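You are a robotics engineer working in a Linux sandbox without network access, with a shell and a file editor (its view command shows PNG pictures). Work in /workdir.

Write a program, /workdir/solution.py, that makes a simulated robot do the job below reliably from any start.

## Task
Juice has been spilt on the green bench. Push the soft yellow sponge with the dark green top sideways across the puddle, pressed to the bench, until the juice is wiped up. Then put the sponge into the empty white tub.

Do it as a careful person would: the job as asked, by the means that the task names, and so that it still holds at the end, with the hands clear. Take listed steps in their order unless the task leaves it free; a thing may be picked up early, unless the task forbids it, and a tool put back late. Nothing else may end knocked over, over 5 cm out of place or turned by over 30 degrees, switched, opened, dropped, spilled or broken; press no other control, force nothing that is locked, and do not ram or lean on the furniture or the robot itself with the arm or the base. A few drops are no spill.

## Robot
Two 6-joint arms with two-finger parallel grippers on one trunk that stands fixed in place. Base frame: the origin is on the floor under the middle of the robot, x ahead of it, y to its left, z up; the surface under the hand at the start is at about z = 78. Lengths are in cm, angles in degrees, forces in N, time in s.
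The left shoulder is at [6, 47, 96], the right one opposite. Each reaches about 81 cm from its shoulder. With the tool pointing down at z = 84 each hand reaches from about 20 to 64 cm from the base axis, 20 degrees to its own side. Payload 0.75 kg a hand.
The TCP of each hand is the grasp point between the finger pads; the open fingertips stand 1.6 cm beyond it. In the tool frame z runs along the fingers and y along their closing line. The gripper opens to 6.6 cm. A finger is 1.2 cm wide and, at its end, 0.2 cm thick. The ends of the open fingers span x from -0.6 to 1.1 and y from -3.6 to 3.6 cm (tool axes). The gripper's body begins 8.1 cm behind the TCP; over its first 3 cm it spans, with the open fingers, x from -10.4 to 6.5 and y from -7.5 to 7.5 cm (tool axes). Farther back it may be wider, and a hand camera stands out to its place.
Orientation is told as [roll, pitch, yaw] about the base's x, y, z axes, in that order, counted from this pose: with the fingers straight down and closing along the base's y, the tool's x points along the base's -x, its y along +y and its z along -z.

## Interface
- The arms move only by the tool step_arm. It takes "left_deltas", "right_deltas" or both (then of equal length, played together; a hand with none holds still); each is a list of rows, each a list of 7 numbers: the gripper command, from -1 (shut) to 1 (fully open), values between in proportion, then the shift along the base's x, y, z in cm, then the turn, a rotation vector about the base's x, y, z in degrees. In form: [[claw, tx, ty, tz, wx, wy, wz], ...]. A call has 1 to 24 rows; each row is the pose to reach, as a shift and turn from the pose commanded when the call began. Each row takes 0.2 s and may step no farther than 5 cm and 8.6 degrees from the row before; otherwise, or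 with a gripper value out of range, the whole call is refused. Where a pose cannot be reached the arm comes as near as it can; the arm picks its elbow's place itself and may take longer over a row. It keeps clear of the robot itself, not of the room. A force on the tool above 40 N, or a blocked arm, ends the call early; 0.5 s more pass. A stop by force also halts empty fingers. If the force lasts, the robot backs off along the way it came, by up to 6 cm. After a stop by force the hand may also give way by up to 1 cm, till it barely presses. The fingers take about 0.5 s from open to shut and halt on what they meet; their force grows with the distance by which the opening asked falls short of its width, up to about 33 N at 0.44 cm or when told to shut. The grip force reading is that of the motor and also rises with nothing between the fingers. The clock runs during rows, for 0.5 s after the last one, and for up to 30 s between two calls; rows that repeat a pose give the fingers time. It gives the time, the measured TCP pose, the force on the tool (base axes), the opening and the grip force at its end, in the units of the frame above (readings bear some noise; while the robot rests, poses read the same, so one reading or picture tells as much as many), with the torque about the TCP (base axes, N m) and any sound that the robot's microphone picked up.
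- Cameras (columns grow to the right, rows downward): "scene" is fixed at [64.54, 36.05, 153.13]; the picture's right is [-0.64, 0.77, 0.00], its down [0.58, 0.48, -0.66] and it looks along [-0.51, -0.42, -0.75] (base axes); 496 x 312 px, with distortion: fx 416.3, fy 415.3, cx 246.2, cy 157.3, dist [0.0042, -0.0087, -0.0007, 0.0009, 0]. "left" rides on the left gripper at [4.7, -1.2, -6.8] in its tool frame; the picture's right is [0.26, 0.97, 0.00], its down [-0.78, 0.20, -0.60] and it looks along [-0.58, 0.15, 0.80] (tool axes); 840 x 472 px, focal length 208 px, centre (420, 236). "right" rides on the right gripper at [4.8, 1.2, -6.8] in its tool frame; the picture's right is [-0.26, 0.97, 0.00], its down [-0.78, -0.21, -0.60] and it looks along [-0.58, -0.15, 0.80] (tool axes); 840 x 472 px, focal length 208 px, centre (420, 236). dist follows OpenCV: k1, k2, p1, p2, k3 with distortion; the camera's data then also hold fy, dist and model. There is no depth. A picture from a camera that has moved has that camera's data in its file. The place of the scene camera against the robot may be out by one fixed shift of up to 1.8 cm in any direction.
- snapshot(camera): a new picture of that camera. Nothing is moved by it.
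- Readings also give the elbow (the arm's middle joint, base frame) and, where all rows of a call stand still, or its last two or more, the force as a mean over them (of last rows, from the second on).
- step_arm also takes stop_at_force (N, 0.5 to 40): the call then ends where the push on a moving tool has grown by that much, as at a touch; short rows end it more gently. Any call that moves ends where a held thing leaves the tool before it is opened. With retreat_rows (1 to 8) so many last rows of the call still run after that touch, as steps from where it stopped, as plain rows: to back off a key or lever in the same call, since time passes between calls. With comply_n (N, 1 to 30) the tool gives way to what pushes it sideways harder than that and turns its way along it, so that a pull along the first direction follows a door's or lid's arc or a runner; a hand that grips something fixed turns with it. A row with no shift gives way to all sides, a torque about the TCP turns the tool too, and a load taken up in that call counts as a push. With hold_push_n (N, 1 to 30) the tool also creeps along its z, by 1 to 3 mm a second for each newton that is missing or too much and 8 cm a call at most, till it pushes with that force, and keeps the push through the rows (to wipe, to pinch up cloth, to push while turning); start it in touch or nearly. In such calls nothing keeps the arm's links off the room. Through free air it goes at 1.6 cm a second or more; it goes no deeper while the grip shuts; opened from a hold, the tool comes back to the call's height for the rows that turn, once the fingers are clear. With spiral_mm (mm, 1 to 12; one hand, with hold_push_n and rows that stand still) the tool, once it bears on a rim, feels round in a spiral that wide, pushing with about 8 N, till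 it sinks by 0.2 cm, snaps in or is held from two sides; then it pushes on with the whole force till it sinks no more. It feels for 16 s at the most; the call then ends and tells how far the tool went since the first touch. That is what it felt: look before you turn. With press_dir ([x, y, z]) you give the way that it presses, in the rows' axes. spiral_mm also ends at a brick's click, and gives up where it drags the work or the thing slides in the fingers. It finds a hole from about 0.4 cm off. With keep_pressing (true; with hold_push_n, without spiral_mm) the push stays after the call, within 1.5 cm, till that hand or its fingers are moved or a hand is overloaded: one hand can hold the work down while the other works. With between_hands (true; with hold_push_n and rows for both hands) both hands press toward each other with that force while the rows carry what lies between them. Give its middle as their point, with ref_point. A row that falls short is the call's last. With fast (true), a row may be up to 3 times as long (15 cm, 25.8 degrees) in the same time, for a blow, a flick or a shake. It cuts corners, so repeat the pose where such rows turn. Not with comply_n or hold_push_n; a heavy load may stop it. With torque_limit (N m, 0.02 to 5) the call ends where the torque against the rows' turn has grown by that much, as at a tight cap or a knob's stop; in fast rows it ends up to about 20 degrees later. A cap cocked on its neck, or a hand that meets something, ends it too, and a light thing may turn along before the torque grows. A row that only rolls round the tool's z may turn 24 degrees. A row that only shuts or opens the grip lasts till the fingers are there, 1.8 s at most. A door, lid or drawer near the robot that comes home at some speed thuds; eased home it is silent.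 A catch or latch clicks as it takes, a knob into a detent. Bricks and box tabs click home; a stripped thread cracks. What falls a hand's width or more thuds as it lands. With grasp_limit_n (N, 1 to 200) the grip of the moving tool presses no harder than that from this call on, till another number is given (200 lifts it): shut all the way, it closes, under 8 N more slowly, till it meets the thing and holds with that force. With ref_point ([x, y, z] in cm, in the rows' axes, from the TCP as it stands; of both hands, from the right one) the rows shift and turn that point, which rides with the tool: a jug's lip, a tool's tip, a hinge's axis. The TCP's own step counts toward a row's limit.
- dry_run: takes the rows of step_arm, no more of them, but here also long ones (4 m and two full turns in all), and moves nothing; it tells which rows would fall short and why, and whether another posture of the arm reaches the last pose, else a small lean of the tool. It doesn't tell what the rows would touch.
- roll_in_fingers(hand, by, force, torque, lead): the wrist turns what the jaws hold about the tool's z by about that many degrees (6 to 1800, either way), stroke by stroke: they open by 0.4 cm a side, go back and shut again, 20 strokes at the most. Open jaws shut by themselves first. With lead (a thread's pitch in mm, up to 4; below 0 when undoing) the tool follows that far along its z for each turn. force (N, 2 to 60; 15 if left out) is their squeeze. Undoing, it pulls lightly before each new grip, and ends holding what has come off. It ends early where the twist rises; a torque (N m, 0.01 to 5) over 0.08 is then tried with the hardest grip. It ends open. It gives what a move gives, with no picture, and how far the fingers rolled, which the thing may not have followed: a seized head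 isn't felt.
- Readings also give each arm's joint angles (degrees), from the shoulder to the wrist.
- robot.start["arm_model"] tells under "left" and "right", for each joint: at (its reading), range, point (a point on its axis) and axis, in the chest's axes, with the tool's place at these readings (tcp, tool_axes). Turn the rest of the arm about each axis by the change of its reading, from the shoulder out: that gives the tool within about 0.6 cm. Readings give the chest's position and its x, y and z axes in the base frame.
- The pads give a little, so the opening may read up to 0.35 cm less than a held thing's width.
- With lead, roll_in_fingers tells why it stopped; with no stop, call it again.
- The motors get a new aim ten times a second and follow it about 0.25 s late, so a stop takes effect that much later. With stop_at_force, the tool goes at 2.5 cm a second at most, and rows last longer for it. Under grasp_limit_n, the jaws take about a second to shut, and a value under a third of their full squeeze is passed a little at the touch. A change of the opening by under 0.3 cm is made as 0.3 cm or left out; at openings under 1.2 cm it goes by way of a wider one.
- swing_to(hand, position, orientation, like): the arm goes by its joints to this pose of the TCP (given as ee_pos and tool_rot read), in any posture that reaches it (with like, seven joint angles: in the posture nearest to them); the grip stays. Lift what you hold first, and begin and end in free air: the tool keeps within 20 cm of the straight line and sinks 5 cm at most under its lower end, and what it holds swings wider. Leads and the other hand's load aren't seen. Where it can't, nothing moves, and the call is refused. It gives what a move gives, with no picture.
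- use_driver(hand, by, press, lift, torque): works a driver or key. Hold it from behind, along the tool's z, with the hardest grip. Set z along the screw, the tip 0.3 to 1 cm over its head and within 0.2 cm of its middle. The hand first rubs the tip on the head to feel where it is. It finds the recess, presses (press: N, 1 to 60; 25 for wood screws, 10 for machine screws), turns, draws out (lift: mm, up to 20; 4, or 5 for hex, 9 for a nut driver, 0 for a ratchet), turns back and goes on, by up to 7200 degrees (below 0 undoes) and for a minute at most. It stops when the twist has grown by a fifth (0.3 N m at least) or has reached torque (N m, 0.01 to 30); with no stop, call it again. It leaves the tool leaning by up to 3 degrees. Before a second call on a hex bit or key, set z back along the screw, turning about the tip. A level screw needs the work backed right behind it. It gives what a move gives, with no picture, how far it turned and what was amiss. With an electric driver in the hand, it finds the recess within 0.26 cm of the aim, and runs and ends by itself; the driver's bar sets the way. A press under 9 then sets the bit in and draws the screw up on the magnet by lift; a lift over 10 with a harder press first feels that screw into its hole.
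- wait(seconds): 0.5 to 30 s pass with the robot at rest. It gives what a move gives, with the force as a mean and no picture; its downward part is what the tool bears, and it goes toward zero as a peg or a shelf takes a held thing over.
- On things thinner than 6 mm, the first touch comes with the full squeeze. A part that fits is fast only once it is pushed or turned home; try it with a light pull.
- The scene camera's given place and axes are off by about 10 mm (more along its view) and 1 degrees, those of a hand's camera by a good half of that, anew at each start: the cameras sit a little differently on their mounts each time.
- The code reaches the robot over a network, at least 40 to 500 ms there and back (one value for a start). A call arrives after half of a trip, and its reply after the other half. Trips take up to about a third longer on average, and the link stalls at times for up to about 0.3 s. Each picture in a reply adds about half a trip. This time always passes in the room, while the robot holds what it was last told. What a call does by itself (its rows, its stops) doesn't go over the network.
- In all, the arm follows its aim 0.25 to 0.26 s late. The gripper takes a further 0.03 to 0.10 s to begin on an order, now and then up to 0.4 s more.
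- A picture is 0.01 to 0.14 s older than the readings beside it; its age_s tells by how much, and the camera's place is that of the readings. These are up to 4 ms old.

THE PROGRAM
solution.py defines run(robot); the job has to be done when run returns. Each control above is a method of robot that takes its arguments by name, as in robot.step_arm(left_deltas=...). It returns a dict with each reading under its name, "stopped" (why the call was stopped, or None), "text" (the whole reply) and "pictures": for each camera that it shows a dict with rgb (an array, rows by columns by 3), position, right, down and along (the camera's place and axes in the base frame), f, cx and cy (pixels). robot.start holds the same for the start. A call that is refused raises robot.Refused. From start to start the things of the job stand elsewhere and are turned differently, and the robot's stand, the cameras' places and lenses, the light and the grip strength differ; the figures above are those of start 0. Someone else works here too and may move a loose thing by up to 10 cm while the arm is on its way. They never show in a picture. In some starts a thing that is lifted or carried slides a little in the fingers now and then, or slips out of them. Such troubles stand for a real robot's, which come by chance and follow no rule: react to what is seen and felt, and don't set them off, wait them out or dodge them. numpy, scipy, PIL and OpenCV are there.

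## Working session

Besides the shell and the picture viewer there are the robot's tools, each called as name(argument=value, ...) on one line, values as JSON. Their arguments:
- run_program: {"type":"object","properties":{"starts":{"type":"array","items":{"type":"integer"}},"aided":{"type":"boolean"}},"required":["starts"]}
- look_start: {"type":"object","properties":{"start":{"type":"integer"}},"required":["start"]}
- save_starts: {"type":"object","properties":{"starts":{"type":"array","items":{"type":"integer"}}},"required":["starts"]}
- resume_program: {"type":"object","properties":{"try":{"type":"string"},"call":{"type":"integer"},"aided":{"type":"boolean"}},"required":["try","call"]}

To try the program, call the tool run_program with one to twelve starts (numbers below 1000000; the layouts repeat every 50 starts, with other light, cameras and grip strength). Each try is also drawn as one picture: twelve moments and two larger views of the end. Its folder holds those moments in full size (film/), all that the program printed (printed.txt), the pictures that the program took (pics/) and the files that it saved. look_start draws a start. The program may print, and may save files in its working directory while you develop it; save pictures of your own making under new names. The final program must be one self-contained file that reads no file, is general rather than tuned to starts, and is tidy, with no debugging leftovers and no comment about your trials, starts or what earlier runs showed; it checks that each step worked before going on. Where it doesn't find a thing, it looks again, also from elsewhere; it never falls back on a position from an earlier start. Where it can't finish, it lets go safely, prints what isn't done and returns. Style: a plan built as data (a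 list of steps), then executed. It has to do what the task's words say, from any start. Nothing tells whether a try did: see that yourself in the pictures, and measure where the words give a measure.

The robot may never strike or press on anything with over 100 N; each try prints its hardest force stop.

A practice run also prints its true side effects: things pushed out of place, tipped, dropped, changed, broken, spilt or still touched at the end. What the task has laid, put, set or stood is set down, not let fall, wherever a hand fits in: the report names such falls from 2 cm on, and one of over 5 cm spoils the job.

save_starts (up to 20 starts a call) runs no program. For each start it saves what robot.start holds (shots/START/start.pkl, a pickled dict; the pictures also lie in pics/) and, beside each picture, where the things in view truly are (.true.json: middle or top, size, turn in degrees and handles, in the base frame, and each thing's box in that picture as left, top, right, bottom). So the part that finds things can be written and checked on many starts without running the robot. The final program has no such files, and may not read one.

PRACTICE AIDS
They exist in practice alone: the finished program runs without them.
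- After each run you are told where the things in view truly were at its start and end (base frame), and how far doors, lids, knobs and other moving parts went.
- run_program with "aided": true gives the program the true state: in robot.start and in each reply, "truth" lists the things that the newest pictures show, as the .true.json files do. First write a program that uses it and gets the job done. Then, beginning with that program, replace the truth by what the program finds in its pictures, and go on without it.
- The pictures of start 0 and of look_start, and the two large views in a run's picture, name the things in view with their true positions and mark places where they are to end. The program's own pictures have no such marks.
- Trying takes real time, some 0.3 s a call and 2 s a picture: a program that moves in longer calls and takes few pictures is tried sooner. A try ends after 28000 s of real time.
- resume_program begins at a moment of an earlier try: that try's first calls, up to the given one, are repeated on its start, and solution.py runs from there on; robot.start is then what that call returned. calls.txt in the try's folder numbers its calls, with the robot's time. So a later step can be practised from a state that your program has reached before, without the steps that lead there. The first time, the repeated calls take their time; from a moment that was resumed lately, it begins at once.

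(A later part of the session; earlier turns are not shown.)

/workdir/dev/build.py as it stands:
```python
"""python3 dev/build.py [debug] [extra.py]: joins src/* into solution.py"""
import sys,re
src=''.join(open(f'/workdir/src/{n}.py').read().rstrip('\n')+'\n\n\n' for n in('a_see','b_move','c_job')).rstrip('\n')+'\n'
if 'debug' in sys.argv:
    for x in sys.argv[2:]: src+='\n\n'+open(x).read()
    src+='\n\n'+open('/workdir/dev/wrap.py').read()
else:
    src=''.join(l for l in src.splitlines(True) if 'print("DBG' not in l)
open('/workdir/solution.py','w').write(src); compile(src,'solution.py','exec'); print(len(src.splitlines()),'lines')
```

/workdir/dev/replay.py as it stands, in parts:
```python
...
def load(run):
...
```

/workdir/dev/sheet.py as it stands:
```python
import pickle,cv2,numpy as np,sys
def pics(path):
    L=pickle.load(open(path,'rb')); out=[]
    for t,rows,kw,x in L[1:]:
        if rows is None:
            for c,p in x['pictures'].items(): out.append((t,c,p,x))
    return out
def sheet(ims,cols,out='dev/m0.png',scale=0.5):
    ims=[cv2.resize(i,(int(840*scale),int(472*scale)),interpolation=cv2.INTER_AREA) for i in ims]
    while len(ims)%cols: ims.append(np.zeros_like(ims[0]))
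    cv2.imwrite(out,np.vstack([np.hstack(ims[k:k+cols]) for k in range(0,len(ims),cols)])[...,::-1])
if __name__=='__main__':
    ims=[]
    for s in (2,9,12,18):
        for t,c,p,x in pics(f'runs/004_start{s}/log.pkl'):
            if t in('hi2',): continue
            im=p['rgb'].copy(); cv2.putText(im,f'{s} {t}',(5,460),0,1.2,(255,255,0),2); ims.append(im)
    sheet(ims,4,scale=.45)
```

```bash
cd /workdir && sed -n 1,300p src/c_job.py
```

```text
# ---------------------------------------------------------------- the bench

# In tool axes: the flanks of the open fingers, the near edge of the gripper's body, and the camera.
HAND_OUTLINE = np.array([[0, side * (4.0 + 0.42 * back), FINGER_TIP - back] for side in (-1, 1) for back in range(10)]
                        + [[6.5, across, -8.1] for across in (-7.5, -4, 4, 7.5)] + [[6.5, 0, -5.5]])


def convex_cover(points):
    """The cells of GRID within the convex hull of bench points."""
    cells = np.int32(np.round((points - GRID[0, 0]) / CELL))[:, ::-1]
    return cv2.fillConvexPoly(np.zeros(GRID.shape[:2], np.uint8), cv2.convexHull(cells), 1) > 0


def signed_distances(taken):
    return CELL * (distance_transform_edt(~taken) - distance_transform_edt(taken))


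class BenchMap:
    """Which parts of the bench have been seen to be free."""

    def __init__(self):
        self.bare, self.spill, self.tub = np.zeros((3, *GRID.shape[:2]), bool)
        self.distances = self.clearances = np.zeros(self.bare.shape)
        self.blur = np.full(self.bare.shape, np.inf)    # how far a tilt of the camera displaces each cell, per radian

    def add_view(self, view):
        """Each cell is judged by the latest view that saw it nearly as well as any did."""
        camera, _ = view.camera()
        height, aside = camera[2] - BENCH_Z, np.linalg.norm(GRID - camera[:2], axis=-1)
        blur = height + aside ** 2 / height
        bare = view.from_above(view.bench) > 0.5
        veiled = grow(view.robot | view.green | view.yellow, 4)
        taken = without_specks(view.from_above(~view.bench & ~veiled) > 0.5)
        judged = (aside < min(24, 1.4 * height)) & (bare | taken) & (blur < 1.2 * self.blur)
        self.bare[judged] = bare[judged]
        self.blur[judged] = np.minimum(self.blur, blur)[judged]
        self.measure()

    def add_thing(self, shape, seen):
        """The sponge stands on free bench. The tub is drawn in, since its walls mirror the bench's colour."""
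        distance = shape.distance(GRID, seen.xy, seen.yaw)
        if shape is SPONGE:
            self.bare |= distance < 1.5
        else:
            self.tub = distance < 0.5
        self.measure()

    def add_spill(self, outline):
        self.spill |= grow(convex_cover(outline), 3)
        self.measure()

    def measure(self):
        """The sponge must keep to the bench; the hand may also stand out over its near edge."""
        taken = without_specks(~without_specks(self.bare | self.spill))
        extent = convex_cover(GRID[~taken]) if not taken.all() else ~taken
        off_edge = (extent.cumsum(0) < 3) & extent.any(0)
        self.distances = signed_distances(taken | self.tub)
        self.clearances = signed_distances(taken & ~off_edge | self.tub)

    def room(self, points):
        """How far the points are from the bench's edge and from anything on it."""
        return cell_values(self.distances, points)

    def room_for_sponge(self, points, yaw, flanks=()):
        """The same for the sponge, and places that far to its sides, with the TCP at the points."""
        outline = [(along, across) for along in (-4.3, -2, 2, 4.3) for across in (-3, 0, 3)]
        outline += [(0, flank) for flank in flanks]
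        return self.room(np.asarray(points)[..., None, :] + np.array(outline) @ frame(yaw)).min(-1)

    def room_for_hand(self, pose):
        """How far the low parts of the open hand are from anything on the bench."""
        points = pose[:3] + HAND_OUTLINE @ tool_axes(pose).T
        return cell_values(self.clearances, points[points[:, 2] < BENCH_Z + TUB.top + 0.8, :2]).min(initial=9.0)

    def free_stretch(self, line, yaw, opening):
        """The ends of the part of a line of points on which the held sponge meets nothing."""
        room = self.room_for_sponge(line, yaw, np.array([-1, 1]) * (opening / 2 + 2.7))
        best = np.argmax(np.minimum(room, 1.0) - 0.01 * np.linalg.norm(line - line.mean(0), axis=1))
        stops = np.r_[-1, np.flatnonzero(room < min(0.7, room[best] - 0.5)), len(line)]
        return line[[stops[stops < best].max() + 1, stops[stops > best].min() - 1]]

    def detour(self, start, goal):
        """The point by way of which a low carry keeps farthest from other things."""
        ways = (start + goal) / 2 + np.mgrid[-10:11:2, -10:11:2].reshape(2, -1).T
        paths = np.concatenate([np.linspace(start, ways, 12), np.linspace(ways, goal, 12)])
        steps = np.linalg.norm(np.diff(paths, axis=0), axis=-1)
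        return ways[(steps * (1 + (7.5 - self.room(paths[1:])).clip(0) ** 2)).sum(0).argmin()]


# ---------------------------------------------------------------- the job

HOVER_Z = BENCH_Z + SPONGE.top + FINGER_TIP + 2.2
GRIP_DEPTH = 2.1                # of the fingertips under the sponge's top
GRIP_OPENING = 3.8
GRIP_LEANS = LEANS[LEANS < 27]
GRIP_SETBACK = 0.9              # from the sponge's middle toward the end by which the fingers leave it
# One finger's way in: its gap to the sponge's side, its depth, and the roll that keeps the other finger high.
ENTRY = [(0.8, -1.2, 20), (0.8, 0.3, 18), (0.5, 0.9, 16), (-0.1, 0.9, 14), (-0.4, 0.9, 10), (-1.0, 0.9, 0)]
SLIDE_OFF = 5.5                 # how far the open fingers slide along the sponge to be past its end
SLIDE_STAGES = [(SLIDE_OFF, 0.0), (SLIDE_OFF + 1.8, 0.3), (0.0, 0.0)]   # the last brings back what was dragged along
CARRY_LIFT, TUB_LIFT = 3.0, TUB.top + 2.0
TIPS_IN_TUB = 2.7               # the height at which the open fingers keep clear of the tub's rim
TUB_VANTAGES = [(-2, 0), (-9, -3), (-2, -6), (-2, 6), (-9, 5), (3, 0)]    # along and across the tub, to see it from
PRESS = dict(hold_push_n=5.0, press_dir=[0, 0, -1])
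RUN_OUT = 4.8                   # of a stroke beyond the juice
DROPS = 0.1                     # cm² of orange that count as wiped up; a drop's rim and glint do not show orange


def finger_beside(hover, side, gap, depth, roll):
    """The pose that has one fingertip this far beside and under the top edge of the sponge below the hover pose."""
    beside = shifted(hover, -GRIP_SETBACK, side * (FULL_OPENING / 2 + gap))
    return tip_pose(beside[:2], SPONGE.top - depth, hover[3], hover[4], -side * roll, side)


class Job:
    def __init__(self, robot):
        self.robot = robot
        readings = dict(robot.start)
        self.hands = {side: Hand(robot, side, readings) for side in ("left", "right")}
        self.roles = dict(self.hands)
        self.middle = np.array([self.hands["left"].shoulder[0] + 30, 0.0])
        self.bench = BenchMap()
        self.seen = {}          # the latest sighting of each shape
        self.site = None        # where the puddle lay
        self.juice = None       # outline points of the juice as last seen
        self.held_at = None     # the hand's pose when it took the sponge off the bench
        self.stowed = False     # whether the sponge was last seen in the tub

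    def sponge_is_out(self):
        return not self.stowed

    # looking

    def look(self, hand):
        """The map is drawn by the wiping hand alone, so that it shares that hand's errors."""
        view = hand.view()
        if hand.side == "right":
            self.bench.add_view(view)
        return view

    def sight(self, hand, shape):
        view = self.look(hand)
        seen = view.find(shape)
        print("DBG sight", shape.name, seen)
        if seen and seen.whole and np.linalg.norm(seen.xy - view.tcp[:2]) < 8:
            hand.learn(seen)
        return seen

    def note(self, shape, seen):
        self.seen[shape] = seen
        self.bench.add_thing(shape, seen)

    def guesses(self, hand, spot, last=None):
        """Places to look at: the last known one, what each camera suggests, then all within reach."""
        if last:
            yield last.xy
        for camera in (hand.side, "scene", *(side for side in self.hands if side != hand.side)):
            found = spot(View(self.robot.snapshot(camera=camera)["pictures"][camera], self.hands.get(camera)))
            if found:
                yield found.xy
        for radius, azimuth in ((42, 45), (56, 55), (56, 35), (40, 20), (64, 48)):
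            yield hand.shoulder[:2] + radius * heading(-np.sign(hand.shoulder[1]) * azimuth)

    def search(self, hand, name, guesses, spot):
        """Look at each guess from above, and follow up what shows there until it is right under the camera."""
        for guess in guesses:
            for _ in range(3):
                pose = hand.pose_to_see(guess)
                if pose is None:
                    break
                hand.travel(pose)
                found = spot()
                if not found:
                    break
                if np.linalg.norm(found.xy - guess) < 3 and found.whole:
                    return found
                guess = found.xy
        raise Trouble(f"the {name} was not found")

    def locate(self, hand, shape):
        guesses = self.guesses(hand, lambda view: view.find(shape), self.seen.get(shape))
        self.note(shape, self.search(hand, shape.name, guesses, lambda: self.sight(hand, shape)))

    def find_sponge(self, hand):
        self.locate(hand, SPONGE)

    def find_tub(self, hand):
        self.locate(hand, TUB)

    def watch_tub(self):
        """See from where the hands are whether the tub has been moved."""
        for hand in self.hands.values():
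            seen = hand.view().find(TUB)
            print("DBG watch", hand.side, seen)
            if seen and seen.whole:
                if not seen.agrees(self.seen[TUB], 2.3, 8):
                    self.note(TUB, seen)
                return

    def look_into_tub(self, hand):
        self.find_tub(hand)
        tub, view = self.seen[TUB], hand.view()
        distance = TUB.distance(GRID, tub.xy, tub.yaw)
        inside = view.area(view.green | view.yellow, TUB.top, distance < -1.0)
        on_rim = view.area(view.green | view.yellow, TUB.top, np.abs(distance + 0.5) < 0.3)
        print("DBG in tub", inside, on_rim)
        self.stowed = inside > 18 and on_rim < 2

    def check_stowed(self, hand):
        self.look_into_tub(hand)
        if not self.stowed:
            raise Trouble("the sponge does not lie in the tub")

    def survey_middle(self, hand):
        for pose in (make_pose(self.middle - [3, 7], LOOK_Z, 0), hand.pose_to_see(self.middle)):
            hand.travel(pose)
            self.look(hand)

    def find_juice(self, hand):
        puddle = self.search(hand, "puddle", self.guesses(hand, View.puddle), lambda: self.look(hand).puddle())
        self.site, self.juice = puddle.xy, puddle.outline
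        self.bench.add_spill(puddle.outline)
        print("DBG puddle", puddle.xy, puddle.area)

    def check_dry(self, hand):
        hand.travel(hand.pose_to_see(self.site))
        sponge = self.seen[SPONGE]
        patches = [patch for patch in hand.view().juice()
                   if np.linalg.norm(patch.xy - self.site) < 12 and self.bench.room([patch.xy])[0] > -0.5
                   and SPONGE.distance(patch.xy, sponge.xy, sponge.yaw) > 2]
        print("DBG left", [(patch.xy.round(1), round(patch.area, 2)) for patch in patches])
        if sum(patch.area for patch in patches) > DROPS:
            self.juice = np.concatenate([patch.outline for patch in patches])
            self.bench.add_spill(self.juice)
            raise Trouble("some juice is left")

    # taking and leaving the sponge

    def check_held(self, hand):
        if not hand.holds:
            raise Trouble(f"the sponge is not in the {hand.side} hand")

    def hover_over_sponge(self, hand):
        """Come close over the sponge and follow it until it lies still."""
        for _ in range(7):
            before, rise = self.seen[SPONGE], hand.rise
            poses = (hand.pose_along(before.xy, HOVER_Z, before.yaw, GRIP_LEANS, spare) for spare in (2.5, 0.0))
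            pose = next((pose for pose in poses if pose is not None), None)
            if pose is None:
                raise OutOfReach(f"the sponge is too far for the {hand.side} hand")
            hand.travel(pose, 0.7)
            seen = self.sight(hand, SPONGE)
            if not seen:
                break
            self.note(SPONGE, seen)
            if seen.whole and seen.agrees(before, 0.5, 4) and abs(seen.rise - rise) < 0.3:
                return make_pose(seen.xy, HOVER_Z, pose[3] + wrap(seen.yaw - pose[3], 180), pose[4])
        raise Trouble("the sponge did not stay under the hand")

    def room_to_enter(self, hover, side):
        stages = ENTRY[1], (ENTRY[-1][0], GRIP_DEPTH, 0)
        return min(self.bench.room_for_hand(finger_beside(hover, side, *stage)) for stage in stages)

    def take_sponge(self, hand):
        """The sponge only just fits the jaws: one finger goes down beside it and nudges it under the other."""
        hover = self.hover_over_sponge(hand)

        def merit(side):
            pose = finger_beside(hover, side, *ENTRY[0])
            stretch = side * np.sin(np.radians(hand.azimuth(pose) - pose[3]))
            return min(1.5, self.room_to_enter(hover, side)) + 9 * hand.reaches(pose) - 0.5 * stretch

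        side = max((-1, 1), key=merit)
        stages = [finger_beside(hover, side, *stage) for stage in ENTRY]
        hand.go(stages[0], 0.6)
        for stage in stages[1:]:
            hand.follow([stage], step=0.4)
        if self.misses_sponge(hand):
            raise Trouble("the fingers did not get round the sponge")
        hand.go(finger_beside(hover, side, ENTRY[-1][0], GRIP_DEPTH, 0), 0.4, step=0.5)
        self.held_at = hand.pose
        print("DBG held_at", self.held_at, hand.tilt, hand.rise)
        hand.set_opening(GRIP_OPENING)
        self.check_held(hand)
        hand.lift(self.held_at[2] + CARRY_LIFT)
        self.check_held(hand)

    def misses_sponge(self, hand):
        """Whether the sponge is seen to be tipped, or not to lie midway between the open fingers."""
        here = hand.pose
        seen = hand.view().outline(self.seen[SPONGE].shape, (shifted(here, GRIP_SETBACK)[:2], here[3]))
        print("DBG entry", seen and (frame(here[3]) @ (seen.xy - here[:2]), seen.coverage, seen.rise - hand.rise, wrap(seen.yaw - here[3], 180)))
        return bool(seen) and (abs(seen.rise - hand.rise) > 0.75
                               or abs((seen.xy - here[:2]) @ heading(here[3] + 90)) > 0.65)

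    def is_past_sponge(self, hand):
        view, here = hand.view(), hand.pose
        between = (np.abs((GRID - here[:2]) @ frame(here[3]).T) < [0.75, 2.0]).all(-1)
        print("DBG between", view.area(view.green, SPONGE.top, between))
        return view.area(view.green, SPONGE.top, between) < 1.5
```

```bash
cd /workdir && sed -n 301,540p src/c_job.py
```

```text
    def let_go(self, hand):
        """The sponge clings to fingers that rise beside it, so they first leave it lengthwise."""
        hand.set_opening(FULL_OPENING)
        start = hand.pose
        for back, raised in SLIDE_STAGES if start[2] < HOVER_Z - 1.5 else ():
            hand.glide(at_height(shifted(start, -back), start[2] + raised))
            if self.is_past_sponge(hand):
                break
        hand.lift(max(start[2], HOVER_Z + 1), step=0.8)

    def carry_low(self, hand, pose):
        """Take the sponge over a pose on the bench, by a way on which it could not fall far."""
        here, tub = hand.pose, self.seen[TUB]
        at_tub = TUB.distance(here[:2], tub.xy, tub.yaw) < 0 or here[2] > self.held_at[2] + TUB.top
        start, goal = (hand.above(end, self.held_at[2] + (TUB_LIFT if at_tub else CARRY_LIFT)) for end in (here, pose))
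        way = (start + goal) / 2
        way[:2] = self.bench.detour(start[:2], goal[:2])
        hand.go(goal, 1.0, step=2.0, via=[start, hand.above(way, way[2])])
        self.check_held(hand)

    def set_down(self, hand, pose):
        self.carry_low(hand, pose)
        hand.go(at_height(pose, self.held_at[2] + 0.1), 0.6, step=0.8)
        self.note(SPONGE, Sighting(SPONGE, shifted(pose, GRIP_SETBACK)[:2], pose[3], 0.0, hand.tilt, hand.rise))
        self.let_go(hand)

    def relay_merit(self, mine, theirs):
        """How good a place is for one hand to leave the sponge at and another to take it from."""
        leaving = min(self.bench.room_for_hand(shifted(mine, -back)) for back in (0, SLIDE_OFF))
        entering = max(self.room_to_enter(theirs, side) for side in (-1, 1))
        lying = self.bench.room_for_sponge(theirs[:2], theirs[3]) + 0.5
        hiding = max(0, 12 - np.linalg.norm(theirs[:2] - self.site)) if self.site is not None else 0
        crowding = sum(max(0, 2.5 - room) ** 2 for room in (leaving, entering, lying))
        return -0.4 * crowding - (theirs[4] / 14) ** 2 - 0.1 * (mine[4] - self.held_at[4]) - 0.3 * hiding

    def hand_over(self, hand, taker):
        """Set the sponge down beside the puddle's place, where the taker can get it upright and with room to spare."""
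        spots = GRID[::3, ::3].reshape(-1, 2)
        spots = spots[(self.bench.room(spots) > 3) & (np.linalg.norm(spots - self.middle, axis=1) < 20)]
        options = []
        for yaw in range(0, 180, 15):
            for xy in spots[self.bench.room_for_sponge(spots, yaw) > 0]:
                mine = hand.pose_along(xy, self.held_at[2], yaw, self.held_at[4] + LEANS[:5:2], spare=2.0)
                theirs = None if mine is None else taker.pose_along(xy, HOVER_Z, yaw, GRIP_LEANS[::2], spare=2.5)
                if theirs is not None:
                    mine = shifted(mine, -GRIP_SETBACK)
                    twist = abs(mine[3] - hand.azimuth(xy)) + abs(theirs[3] - taker.azimuth(xy))
                    options.append((self.relay_merit(mine, theirs) - 0.003 * twist, mine, theirs))
        if not options:
            raise Trouble("there is no free place that both hands reach")
        print("DBG relay", max(options, key=lambda option: option[0]))
        self.set_down(hand, max(options, key=lambda option: option[0])[1])

    # wiping

    def lanes(self, yaw, lean):
        """Lines of points across the juice: through its middle, then from its far edge to its near one."""
        spread = self.juice @ frame(yaw).T
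        low, high = spread.min(0), spread.max(0)
        reach = max(1.0, (high[0] - low[0]) / 2 - 1.8)
        beyond = 0.1 * max(0.0, lean - self.held_at[4])     # a sponge that is tipped up bears on its near part
        offsets = np.r_[beyond / 2, np.linspace(reach + beyond, -reach, 1 + int(np.ceil(reach / 2.5)))]
        across = np.arange(low[1] - RUN_OUT, high[1] + RUN_OUT, CELL)
        lanes = (low[0] + high[0]) / 2 + offsets - GRIP_SETBACK
        return [np.c_[np.full(len(across), lane), across] @ frame(yaw) for lane in lanes]

    def wipe(self, hand):
        """Press the sponge on the bench beside the juice and push it across, to and fro."""
        yaw, z = hand.azimuth(self.juice.mean(0)), self.held_at[2]
        for lean in LEANS[LEANS > self.held_at[4] - 3]:
            lanes = self.lanes(yaw, lean)
            if all(hand.reaches(make_pose(point, z, yaw, lean)) for lane in lanes for point in lane[[0, -1]]):
                break
        self.watch_tub()
        ends = self.bench.free_stretch(lanes[0], yaw, hand.opening)
        run_up = np.linalg.norm(ends - lanes[0].mean(0), axis=1)
        start = make_pose(ends[int(run_up[1] > run_up[0] + 1)], z, yaw, lean)
        self.carry_low(hand, start)
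        self.look(hand)
        hand.go(start, 1.0, step=0.8)
        hand.send([np.zeros(6)] * 6, **PRESS)
        for lane in lanes:
            self.watch_tub()
            here, ends = hand.pose, self.bench.free_stretch(lane, yaw, hand.opening)
            ends = sorted(ends, key=lambda end: np.linalg.norm(end - here[:2]))
            print("DBG stroke", np.array(ends).ravel(), yaw, lean)
            hand.follow([make_pose(end, here[2], yaw, lean) for end in ends], step=1.0, **PRESS)
            self.check_held(hand)
        hand.lift(z + CARRY_LIFT)

    # putting away

    def share_out(self):
        """The right hand takes the sponge to the tub if it easily can, otherwise the left one."""
        self.watch_tub()
        tub = self.seen[TUB]
        easy = self.hands["right"].pose_along(tub.xy, TRAVEL_Z, tub.yaw, LEANS[:4], spare=2.5) is not None
        stowing, idle = ("right", "left") if easy else ("left", "right")
        self.roles.update(stowing=self.hands[stowing], idle=self.hands[idle])

    def over_tub(self, hand):
        """The pose in which the fingers are to open in the tub."""
        tub = self.seen[TUB]
        pose = hand.pose_along(tub.xy, TRAVEL_Z, tub.yaw, LEANS[LEANS > self.held_at[4] - 5])
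        if pose is None:
            raise Trouble(f"the tub is too far for the {hand.side} hand")
        return tip_pose(tub.xy, TIPS_IN_TUB, pose[3], pose[4])

    def put_in_tub(self, hand):
        """Hold the sponge over the tub until that is seen to stand still, then lower it in."""
        clear = self.held_at[2] + TUB_LIFT
        hand.lift(clear)
        vantage = 0
        for _ in range(12):
            along, across = TUB_VANTAGES[vantage % len(TUB_VANTAGES)]
            pose = self.over_tub(hand)
            pose = shifted(pose, along - 0.12 * pose[4], across * np.sign(hand.shoulder[1]))
            hand.go(hand.above(pose, clear), 1.0, step=2.0)
            self.check_held(hand)
            before, view = self.seen[TUB], hand.view()
            seen = view.outline(TUB) or view.outline(TUB, (before.xy, before.yaw))
            print("DBG tub", vantage, seen and (seen.xy, seen.yaw, seen.coverage))
            if not seen:
                vantage += 1
                continue
            self.note(TUB, seen)
            if seen.agrees(before, 0.8, 6):
                break
            if not seen.agrees(before, 3, 20):
                vantage = 0
        else:
            raise Trouble("the tub was not seen to stand still")
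        pose = self.over_tub(hand)
        hand.go(at_height(pose, clear - 0.5), 0.5, step=1.0)
        hand.go(pose, 0.4, step=0.8)
        self.note(SPONGE, Sighting(SPONGE, pose[:2], pose[3], 0.0, hand.tilt, hand.rise))
        self.let_go(hand)

    def park(self, hand):
        """Wait to the side, abreast of the tub, so that the fingers do not hide it."""
        x = np.clip(self.seen[TUB].xy[0] - 1, 30, 42) if TUB in self.seen else self.middle[0]
        hand.travel(make_pose([x, 0.66 * hand.shoulder[1]], LOOK_Z + 4, 0), 2.5)

    def free_hands(self):
        """Set down whatever is held, and lift the hands clear."""
        for hand in self.hands.values():
            try:
                if hand.holds:
                    self.set_down(hand, self.held_at)
            except Trouble as trouble:
                print(f"While setting the sponge down, {trouble}.")
            try:
                if hand.holds:
                    self.let_go(hand)
                if hand.opening < FULL_OPENING:
                    hand.set_opening(FULL_OPENING)
                if hand.pose[2] < HOVER_Z:
                    hand.lift(HOVER_Z + 1, step=0.8)
            except Trouble as trouble:
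                print(f"While letting go, {trouble}.")


# ---------------------------------------------------------------- the plan

@dataclass(frozen=True)
class Step:
    name: str
    action: object
    hands: tuple                # sides or roles
    again_from: str = None      # the step to go back to if this one fails, if not itself
    needed: object = None       # a test of whether there is anything to do


RETAKE, RESTOW = "find the sponge", "choose the hand for the tub"
PLAN = [
    Step("gauge the right hand on the sponge", Job.find_sponge, ("right",)),
    Step("clear the right hand", Job.park, ("right",)),
    Step("find the tub", Job.find_tub, ("left",)),
    Step("clear the left hand", Job.park, ("left",)),
    Step("look for free bench", Job.survey_middle, ("right",)),
    Step("find the juice", Job.find_juice, ("right",)),
    Step(RETAKE, Job.find_sponge, ("right",)),
    Step("take the sponge", Job.take_sponge, ("right",), RETAKE),
    Step("wipe the juice up", Job.wipe, ("right",), RETAKE),
    Step("see which hand is to take over", Job.share_out, (), RETAKE),
    Step("set the sponge down", Job.hand_over, ("right", "stowing"), RETAKE),
    Step("check that the bench is dry", Job.check_dry, ("right",), RETAKE),
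    Step(RESTOW, Job.share_out, ()),
    Step("clear the other hand", Job.park, ("idle",), RESTOW),
    Step("look into the tub", Job.look_into_tub, ("stowing",), RESTOW),
    Step("find the sponge again", Job.find_sponge, ("stowing",), RESTOW, Job.sponge_is_out),
    Step("take the sponge up", Job.take_sponge, ("stowing",), RESTOW, Job.sponge_is_out),
    Step("put the sponge into the tub", Job.put_in_tub, ("stowing",), RESTOW, Job.sponge_is_out),
    Step("check that the sponge is in the tub", Job.check_stowed, ("stowing",), RESTOW),
    Step("withdraw", Job.park, ("stowing",)),
]
SETBACKS = 10


def fetch_plan(side, again_from):
    """The other hand brings the sponge within reach of the hand on this side."""
    other = "left" if side == "right" else "right"
    return [
        Step("make way", Job.park, (side,), again_from),
        Step("find the sponge with the other hand", Job.find_sponge, (other,), again_from),
        Step("take the sponge with the other hand", Job.take_sponge, (other,), again_from),
        Step("bring the sponge within reach", Job.hand_over, (other, side), again_from),
        Step("make way again", Job.park, (other,), again_from),
    ]


def run(robot):
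    job, steps, setbacks = Job(robot), list(PLAN), 0
    while steps:
        step = steps[0]
        hands = [job.roles[role] for role in step.hands]
        try:
            if not step.needed or step.needed(job):
                print("DBG step", step.name)
                step.action(job, *hands)
            steps.pop(0)
        except Trouble as trouble:
            print(f"Could not {step.name}: {trouble}.")
            job.free_hands()
            setbacks += 1
            if setbacks > SETBACKS:
                print("Giving up. Not done: " + "; ".join(each.name for each in steps) + ".")
                return
            again_from = step.again_from or step.name
            steps = PLAN[[each.name for each in PLAN].index(again_from):]
            if isinstance(trouble, OutOfReach):
                steps = fetch_plan(hands[0].side, again_from) + steps
    print("The juice is wiped up and the sponge is in the tub.")
```

```bash
cd /workdir && cat dev/drypics.py; cat dev/pics.py; cat dev/rp.py; for r in runs/027_*; do echo $r; grep -a "DBG left" $r/printed.txt; ls $r; done
```

```text
"""collects the pictures of the puddle and of the dryness check from all runs -> dev/dry.pkl"""
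import glob,pickle,json,re,os,cv2,numpy as np
out=[]
for r in sorted(glob.glob('/workdir/runs/0*')):
    name=r.split('/')[-1]
    if name<'013' or name[:3] in('023','024'): continue
    if os.path.exists(r+'/log.pkl'):
        L=pickle.load(open(r+'/log.pkl','rb')); first=None; lean=None
        tr=open(r+'/trace.txt').read()
        for tag,k,n,x in L[1:]:
            if k is None and 'right' in x['pictures']:
                p=x['pictures']['right']; p=dict(p,rgb=cv2.imdecode(p['rgb'],1))
                if tag.startswith('find the juice'): first=p
                if tag.startswith('check that the bench'):
                    seg=tr[:tr.index('#%d snap'%n)]
                    lean=float(re.findall(r'DBG stroke .* (\S+)\n',seg)[-1]); held=float(re.findall(r'DBG held_at \[(.*?)\]',seg)[-1].split()[4])
                    out.append((name,n,first,p,lean-held))
    else:
        P=[]
        for f in sorted(glob.glob(r+'/pics/*_right.png'))[1:]:
            j=json.load(open(f[:-3]+'json')); j['rgb']=cv2.imread(f)[...,::-1].copy(); P.append((int(os.path.basename(f)[:3]),j))
        high=[(n,j) for n,j in P if j['position'][2]>99]
        pairs=[(np.linalg.norm(np.subtract(a['position'],b['position']))+30*np.linalg.norm(np.subtract(a['along'],b['along'])),a,m,b) for n,a in high[3:6] for m,b in high if m>n+35]
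        _,a,m,b=min(pairs,key=lambda t:t[0]); out.append((name,m,a,b,np.nan))
pickle.dump(out,open('/workdir/dev/dry.pkl','wb')); print(len(out))
ims=[]
for name,n,a,b,d in out:
    c=cv2.resize(b['rgb'][50:170,340:520],(225,150)).copy(); cv2.putText(c,'%s %.0f'%(name.replace('_start',':'),d),(3,14),0,0.5,(255,255,0),1); ims.append(c)
while len(ims)%9: ims.append(np.zeros_like(ims[0]))
cv2.imwrite('/workdir/dev/m0.png',np.vstack([np.hstack(ims[k:k+9]) for k in range(0,len(ims),9)])[...,::-1])
import sys,pickle,cv2,numpy as np
sys.path.insert(0,'/workdir/dev')
from sheet import sheet
def snaps(run):
    out={}
    for t,k,n,x in pickle.load(open(f'/workdir/runs/{run}/log.pkl','rb'))[1:]:
        if k is None:
            for c,p in x['pictures'].items(): out[n]=cv2.imdecode(p['rgb'],1)
    return out
if __name__=='__main__':
    # pics.py cols scale run:n,n,... run:...
    ims=[]
    for a in sys.argv[3:]:
        run,ns=a.split(':'); S=snaps(run)
        for n in (S if ns=='all' else ns.split(',')):
            if str(n).startswith('f'):
                import glob; im=cv2.imread(glob.glob(f'/workdir/runs/{run}/film/{int(n[1:]):02d}_*')[0])[...,::-1].copy()
            else: im=S[int(n)].copy()
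            cv2.putText(im,f'{run} {n}',(5,im.shape[0]-10),0,1.0,(255,255,0),2); ims.append(im)
    sheet(ims,int(sys.argv[1]),scale=float(sys.argv[2]))
# rp.py cols scale run name name...
import sys,cv2,glob; sys.path.insert(0,'/workdir/dev')
from sheet import sheet
ims=[]
for a in sys.argv[3:]:
    run,ns=a.split(':')
    for n in ns.split(','):
        f=glob.glob(f'/workdir/runs/{run}/film/{int(n[1:]):02d}_*' if n[0]=='f' else f'/workdir/runs/{run}/pics/{int(n):03d}_*.png')[0]
        im=cv2.imread(f)[...,::-1].copy(); cv2.putText(im,f'{run} {n}',(5,im.shape[0]-10),0,0.9,(255,255,0),2); ims.append(im)
sheet(ims,int(sys.argv[1]),scale=float(sys.argv[2]))
runs/027_start35
calls.txt
film
film.png
log.pkl
pics
printed.txt
solution.py
trace.txt
runs/027_start52
calls.txt
film
film.png
log.pkl
pics
printed.txt
solution.py
trace.txt
runs/027_start76
calls.txt
film
film.png
log.pkl
pics
printed.txt
solution.py
trace.txt
runs/027_start85
calls.txt
film
film.png
log.pkl
pics
printed.txt
solution.py
trace.txt
```

```bash
cd /workdir && cat > dev/dry27.py <<'E'
import pickle,glob,cv2,numpy as np,sys
ims=[]
for r in sorted(glob.glob('/workdir/runs/%s*'%sys.argv[1])):
    L=pickle.load(open(r+'/log.pkl','rb')); first=None
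    for tag,k,n,x in L[1:]:
        if k is None and 'right' in x['pictures']:
            im=cv2.imdecode(x['pictures']['right']['rgb'],1)
            if tag.startswith('find the juice'): first=im
            if tag.startswith('check that the bench'):
                for c in (first,im):
                    c=cv2.resize(c[20:220,280:580],(480,320)).copy(); cv2.putText(c,r.split('/')[-1],(3,16),0,0.6,(255,255,0),1); ims.append(c)
while len(ims)%4: ims.append(np.zeros_like(ims[0]))
cv2.imwrite('/workdir/dev/m0.png',np.vstack([np.hstack(ims[k:k+4]) for k in range(0,len(ims),4)])[...,::-1])
E
python3 dev/dry27.py 027_; grep -a "DBG left" runs/027_*/trace.txt
```

```text
runs/027_start35/trace.txt:DBG left []
runs/027_start52/trace.txt:DBG left []
runs/027_start76/trace.txt:DBG left []
runs/027_start85/trace.txt:DBG left []
```

View /workdir/dev/m0.png

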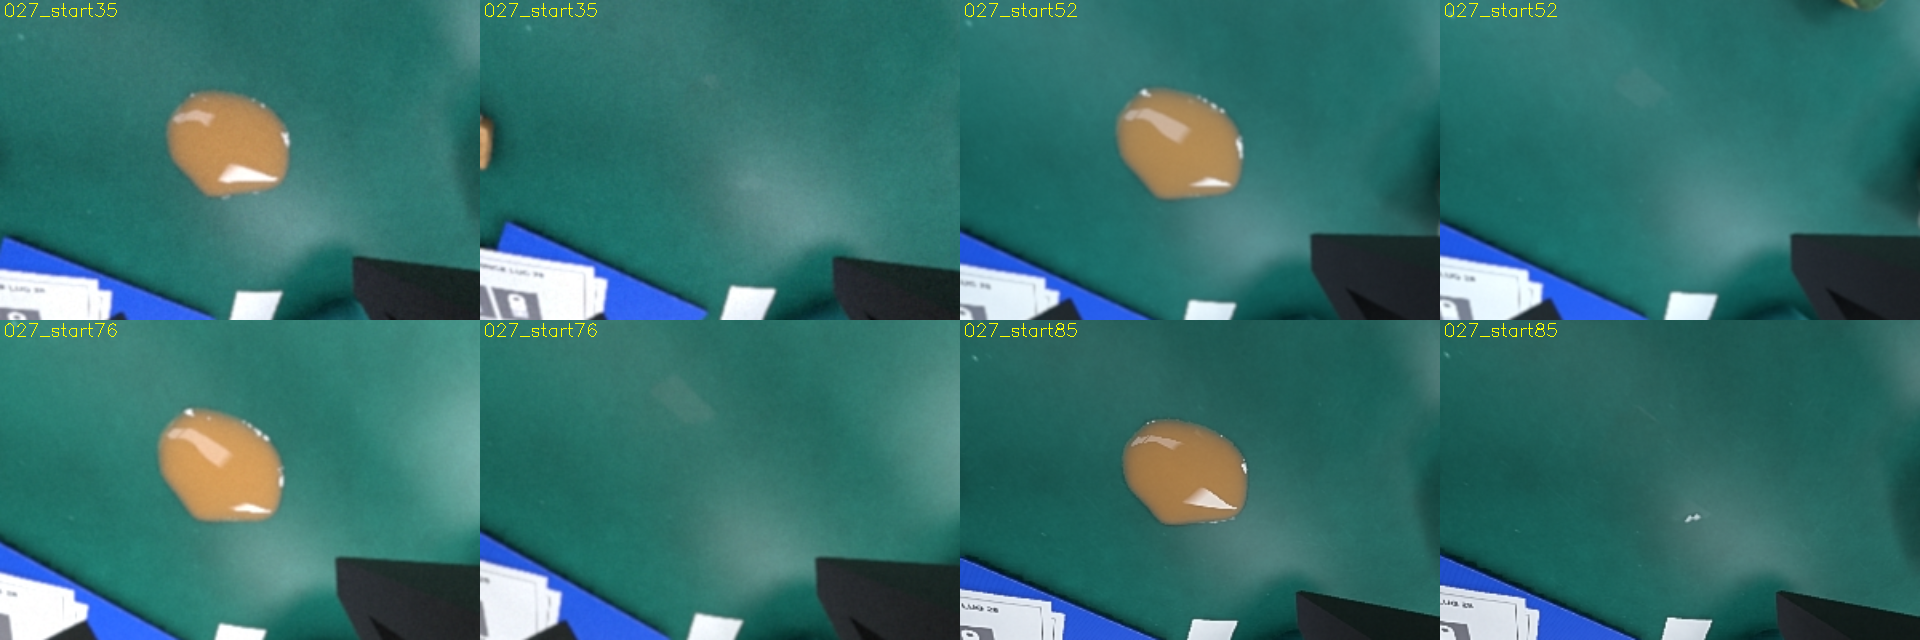

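```bash
cd /workdir && python3 dev/build.py && awk 'length>120' solution.py; grep -n "DBG\|truth\|open(" solution.py; cp solution.py dev/keep/v5_clean.py; rm -rf dev/keep/src_v5; cp -r src dev/keep/src_v5; python3 -m pyflakes solution.py 2>&1 | head
```

```text
1073 lines
python3.13: No module named pyflakes
```

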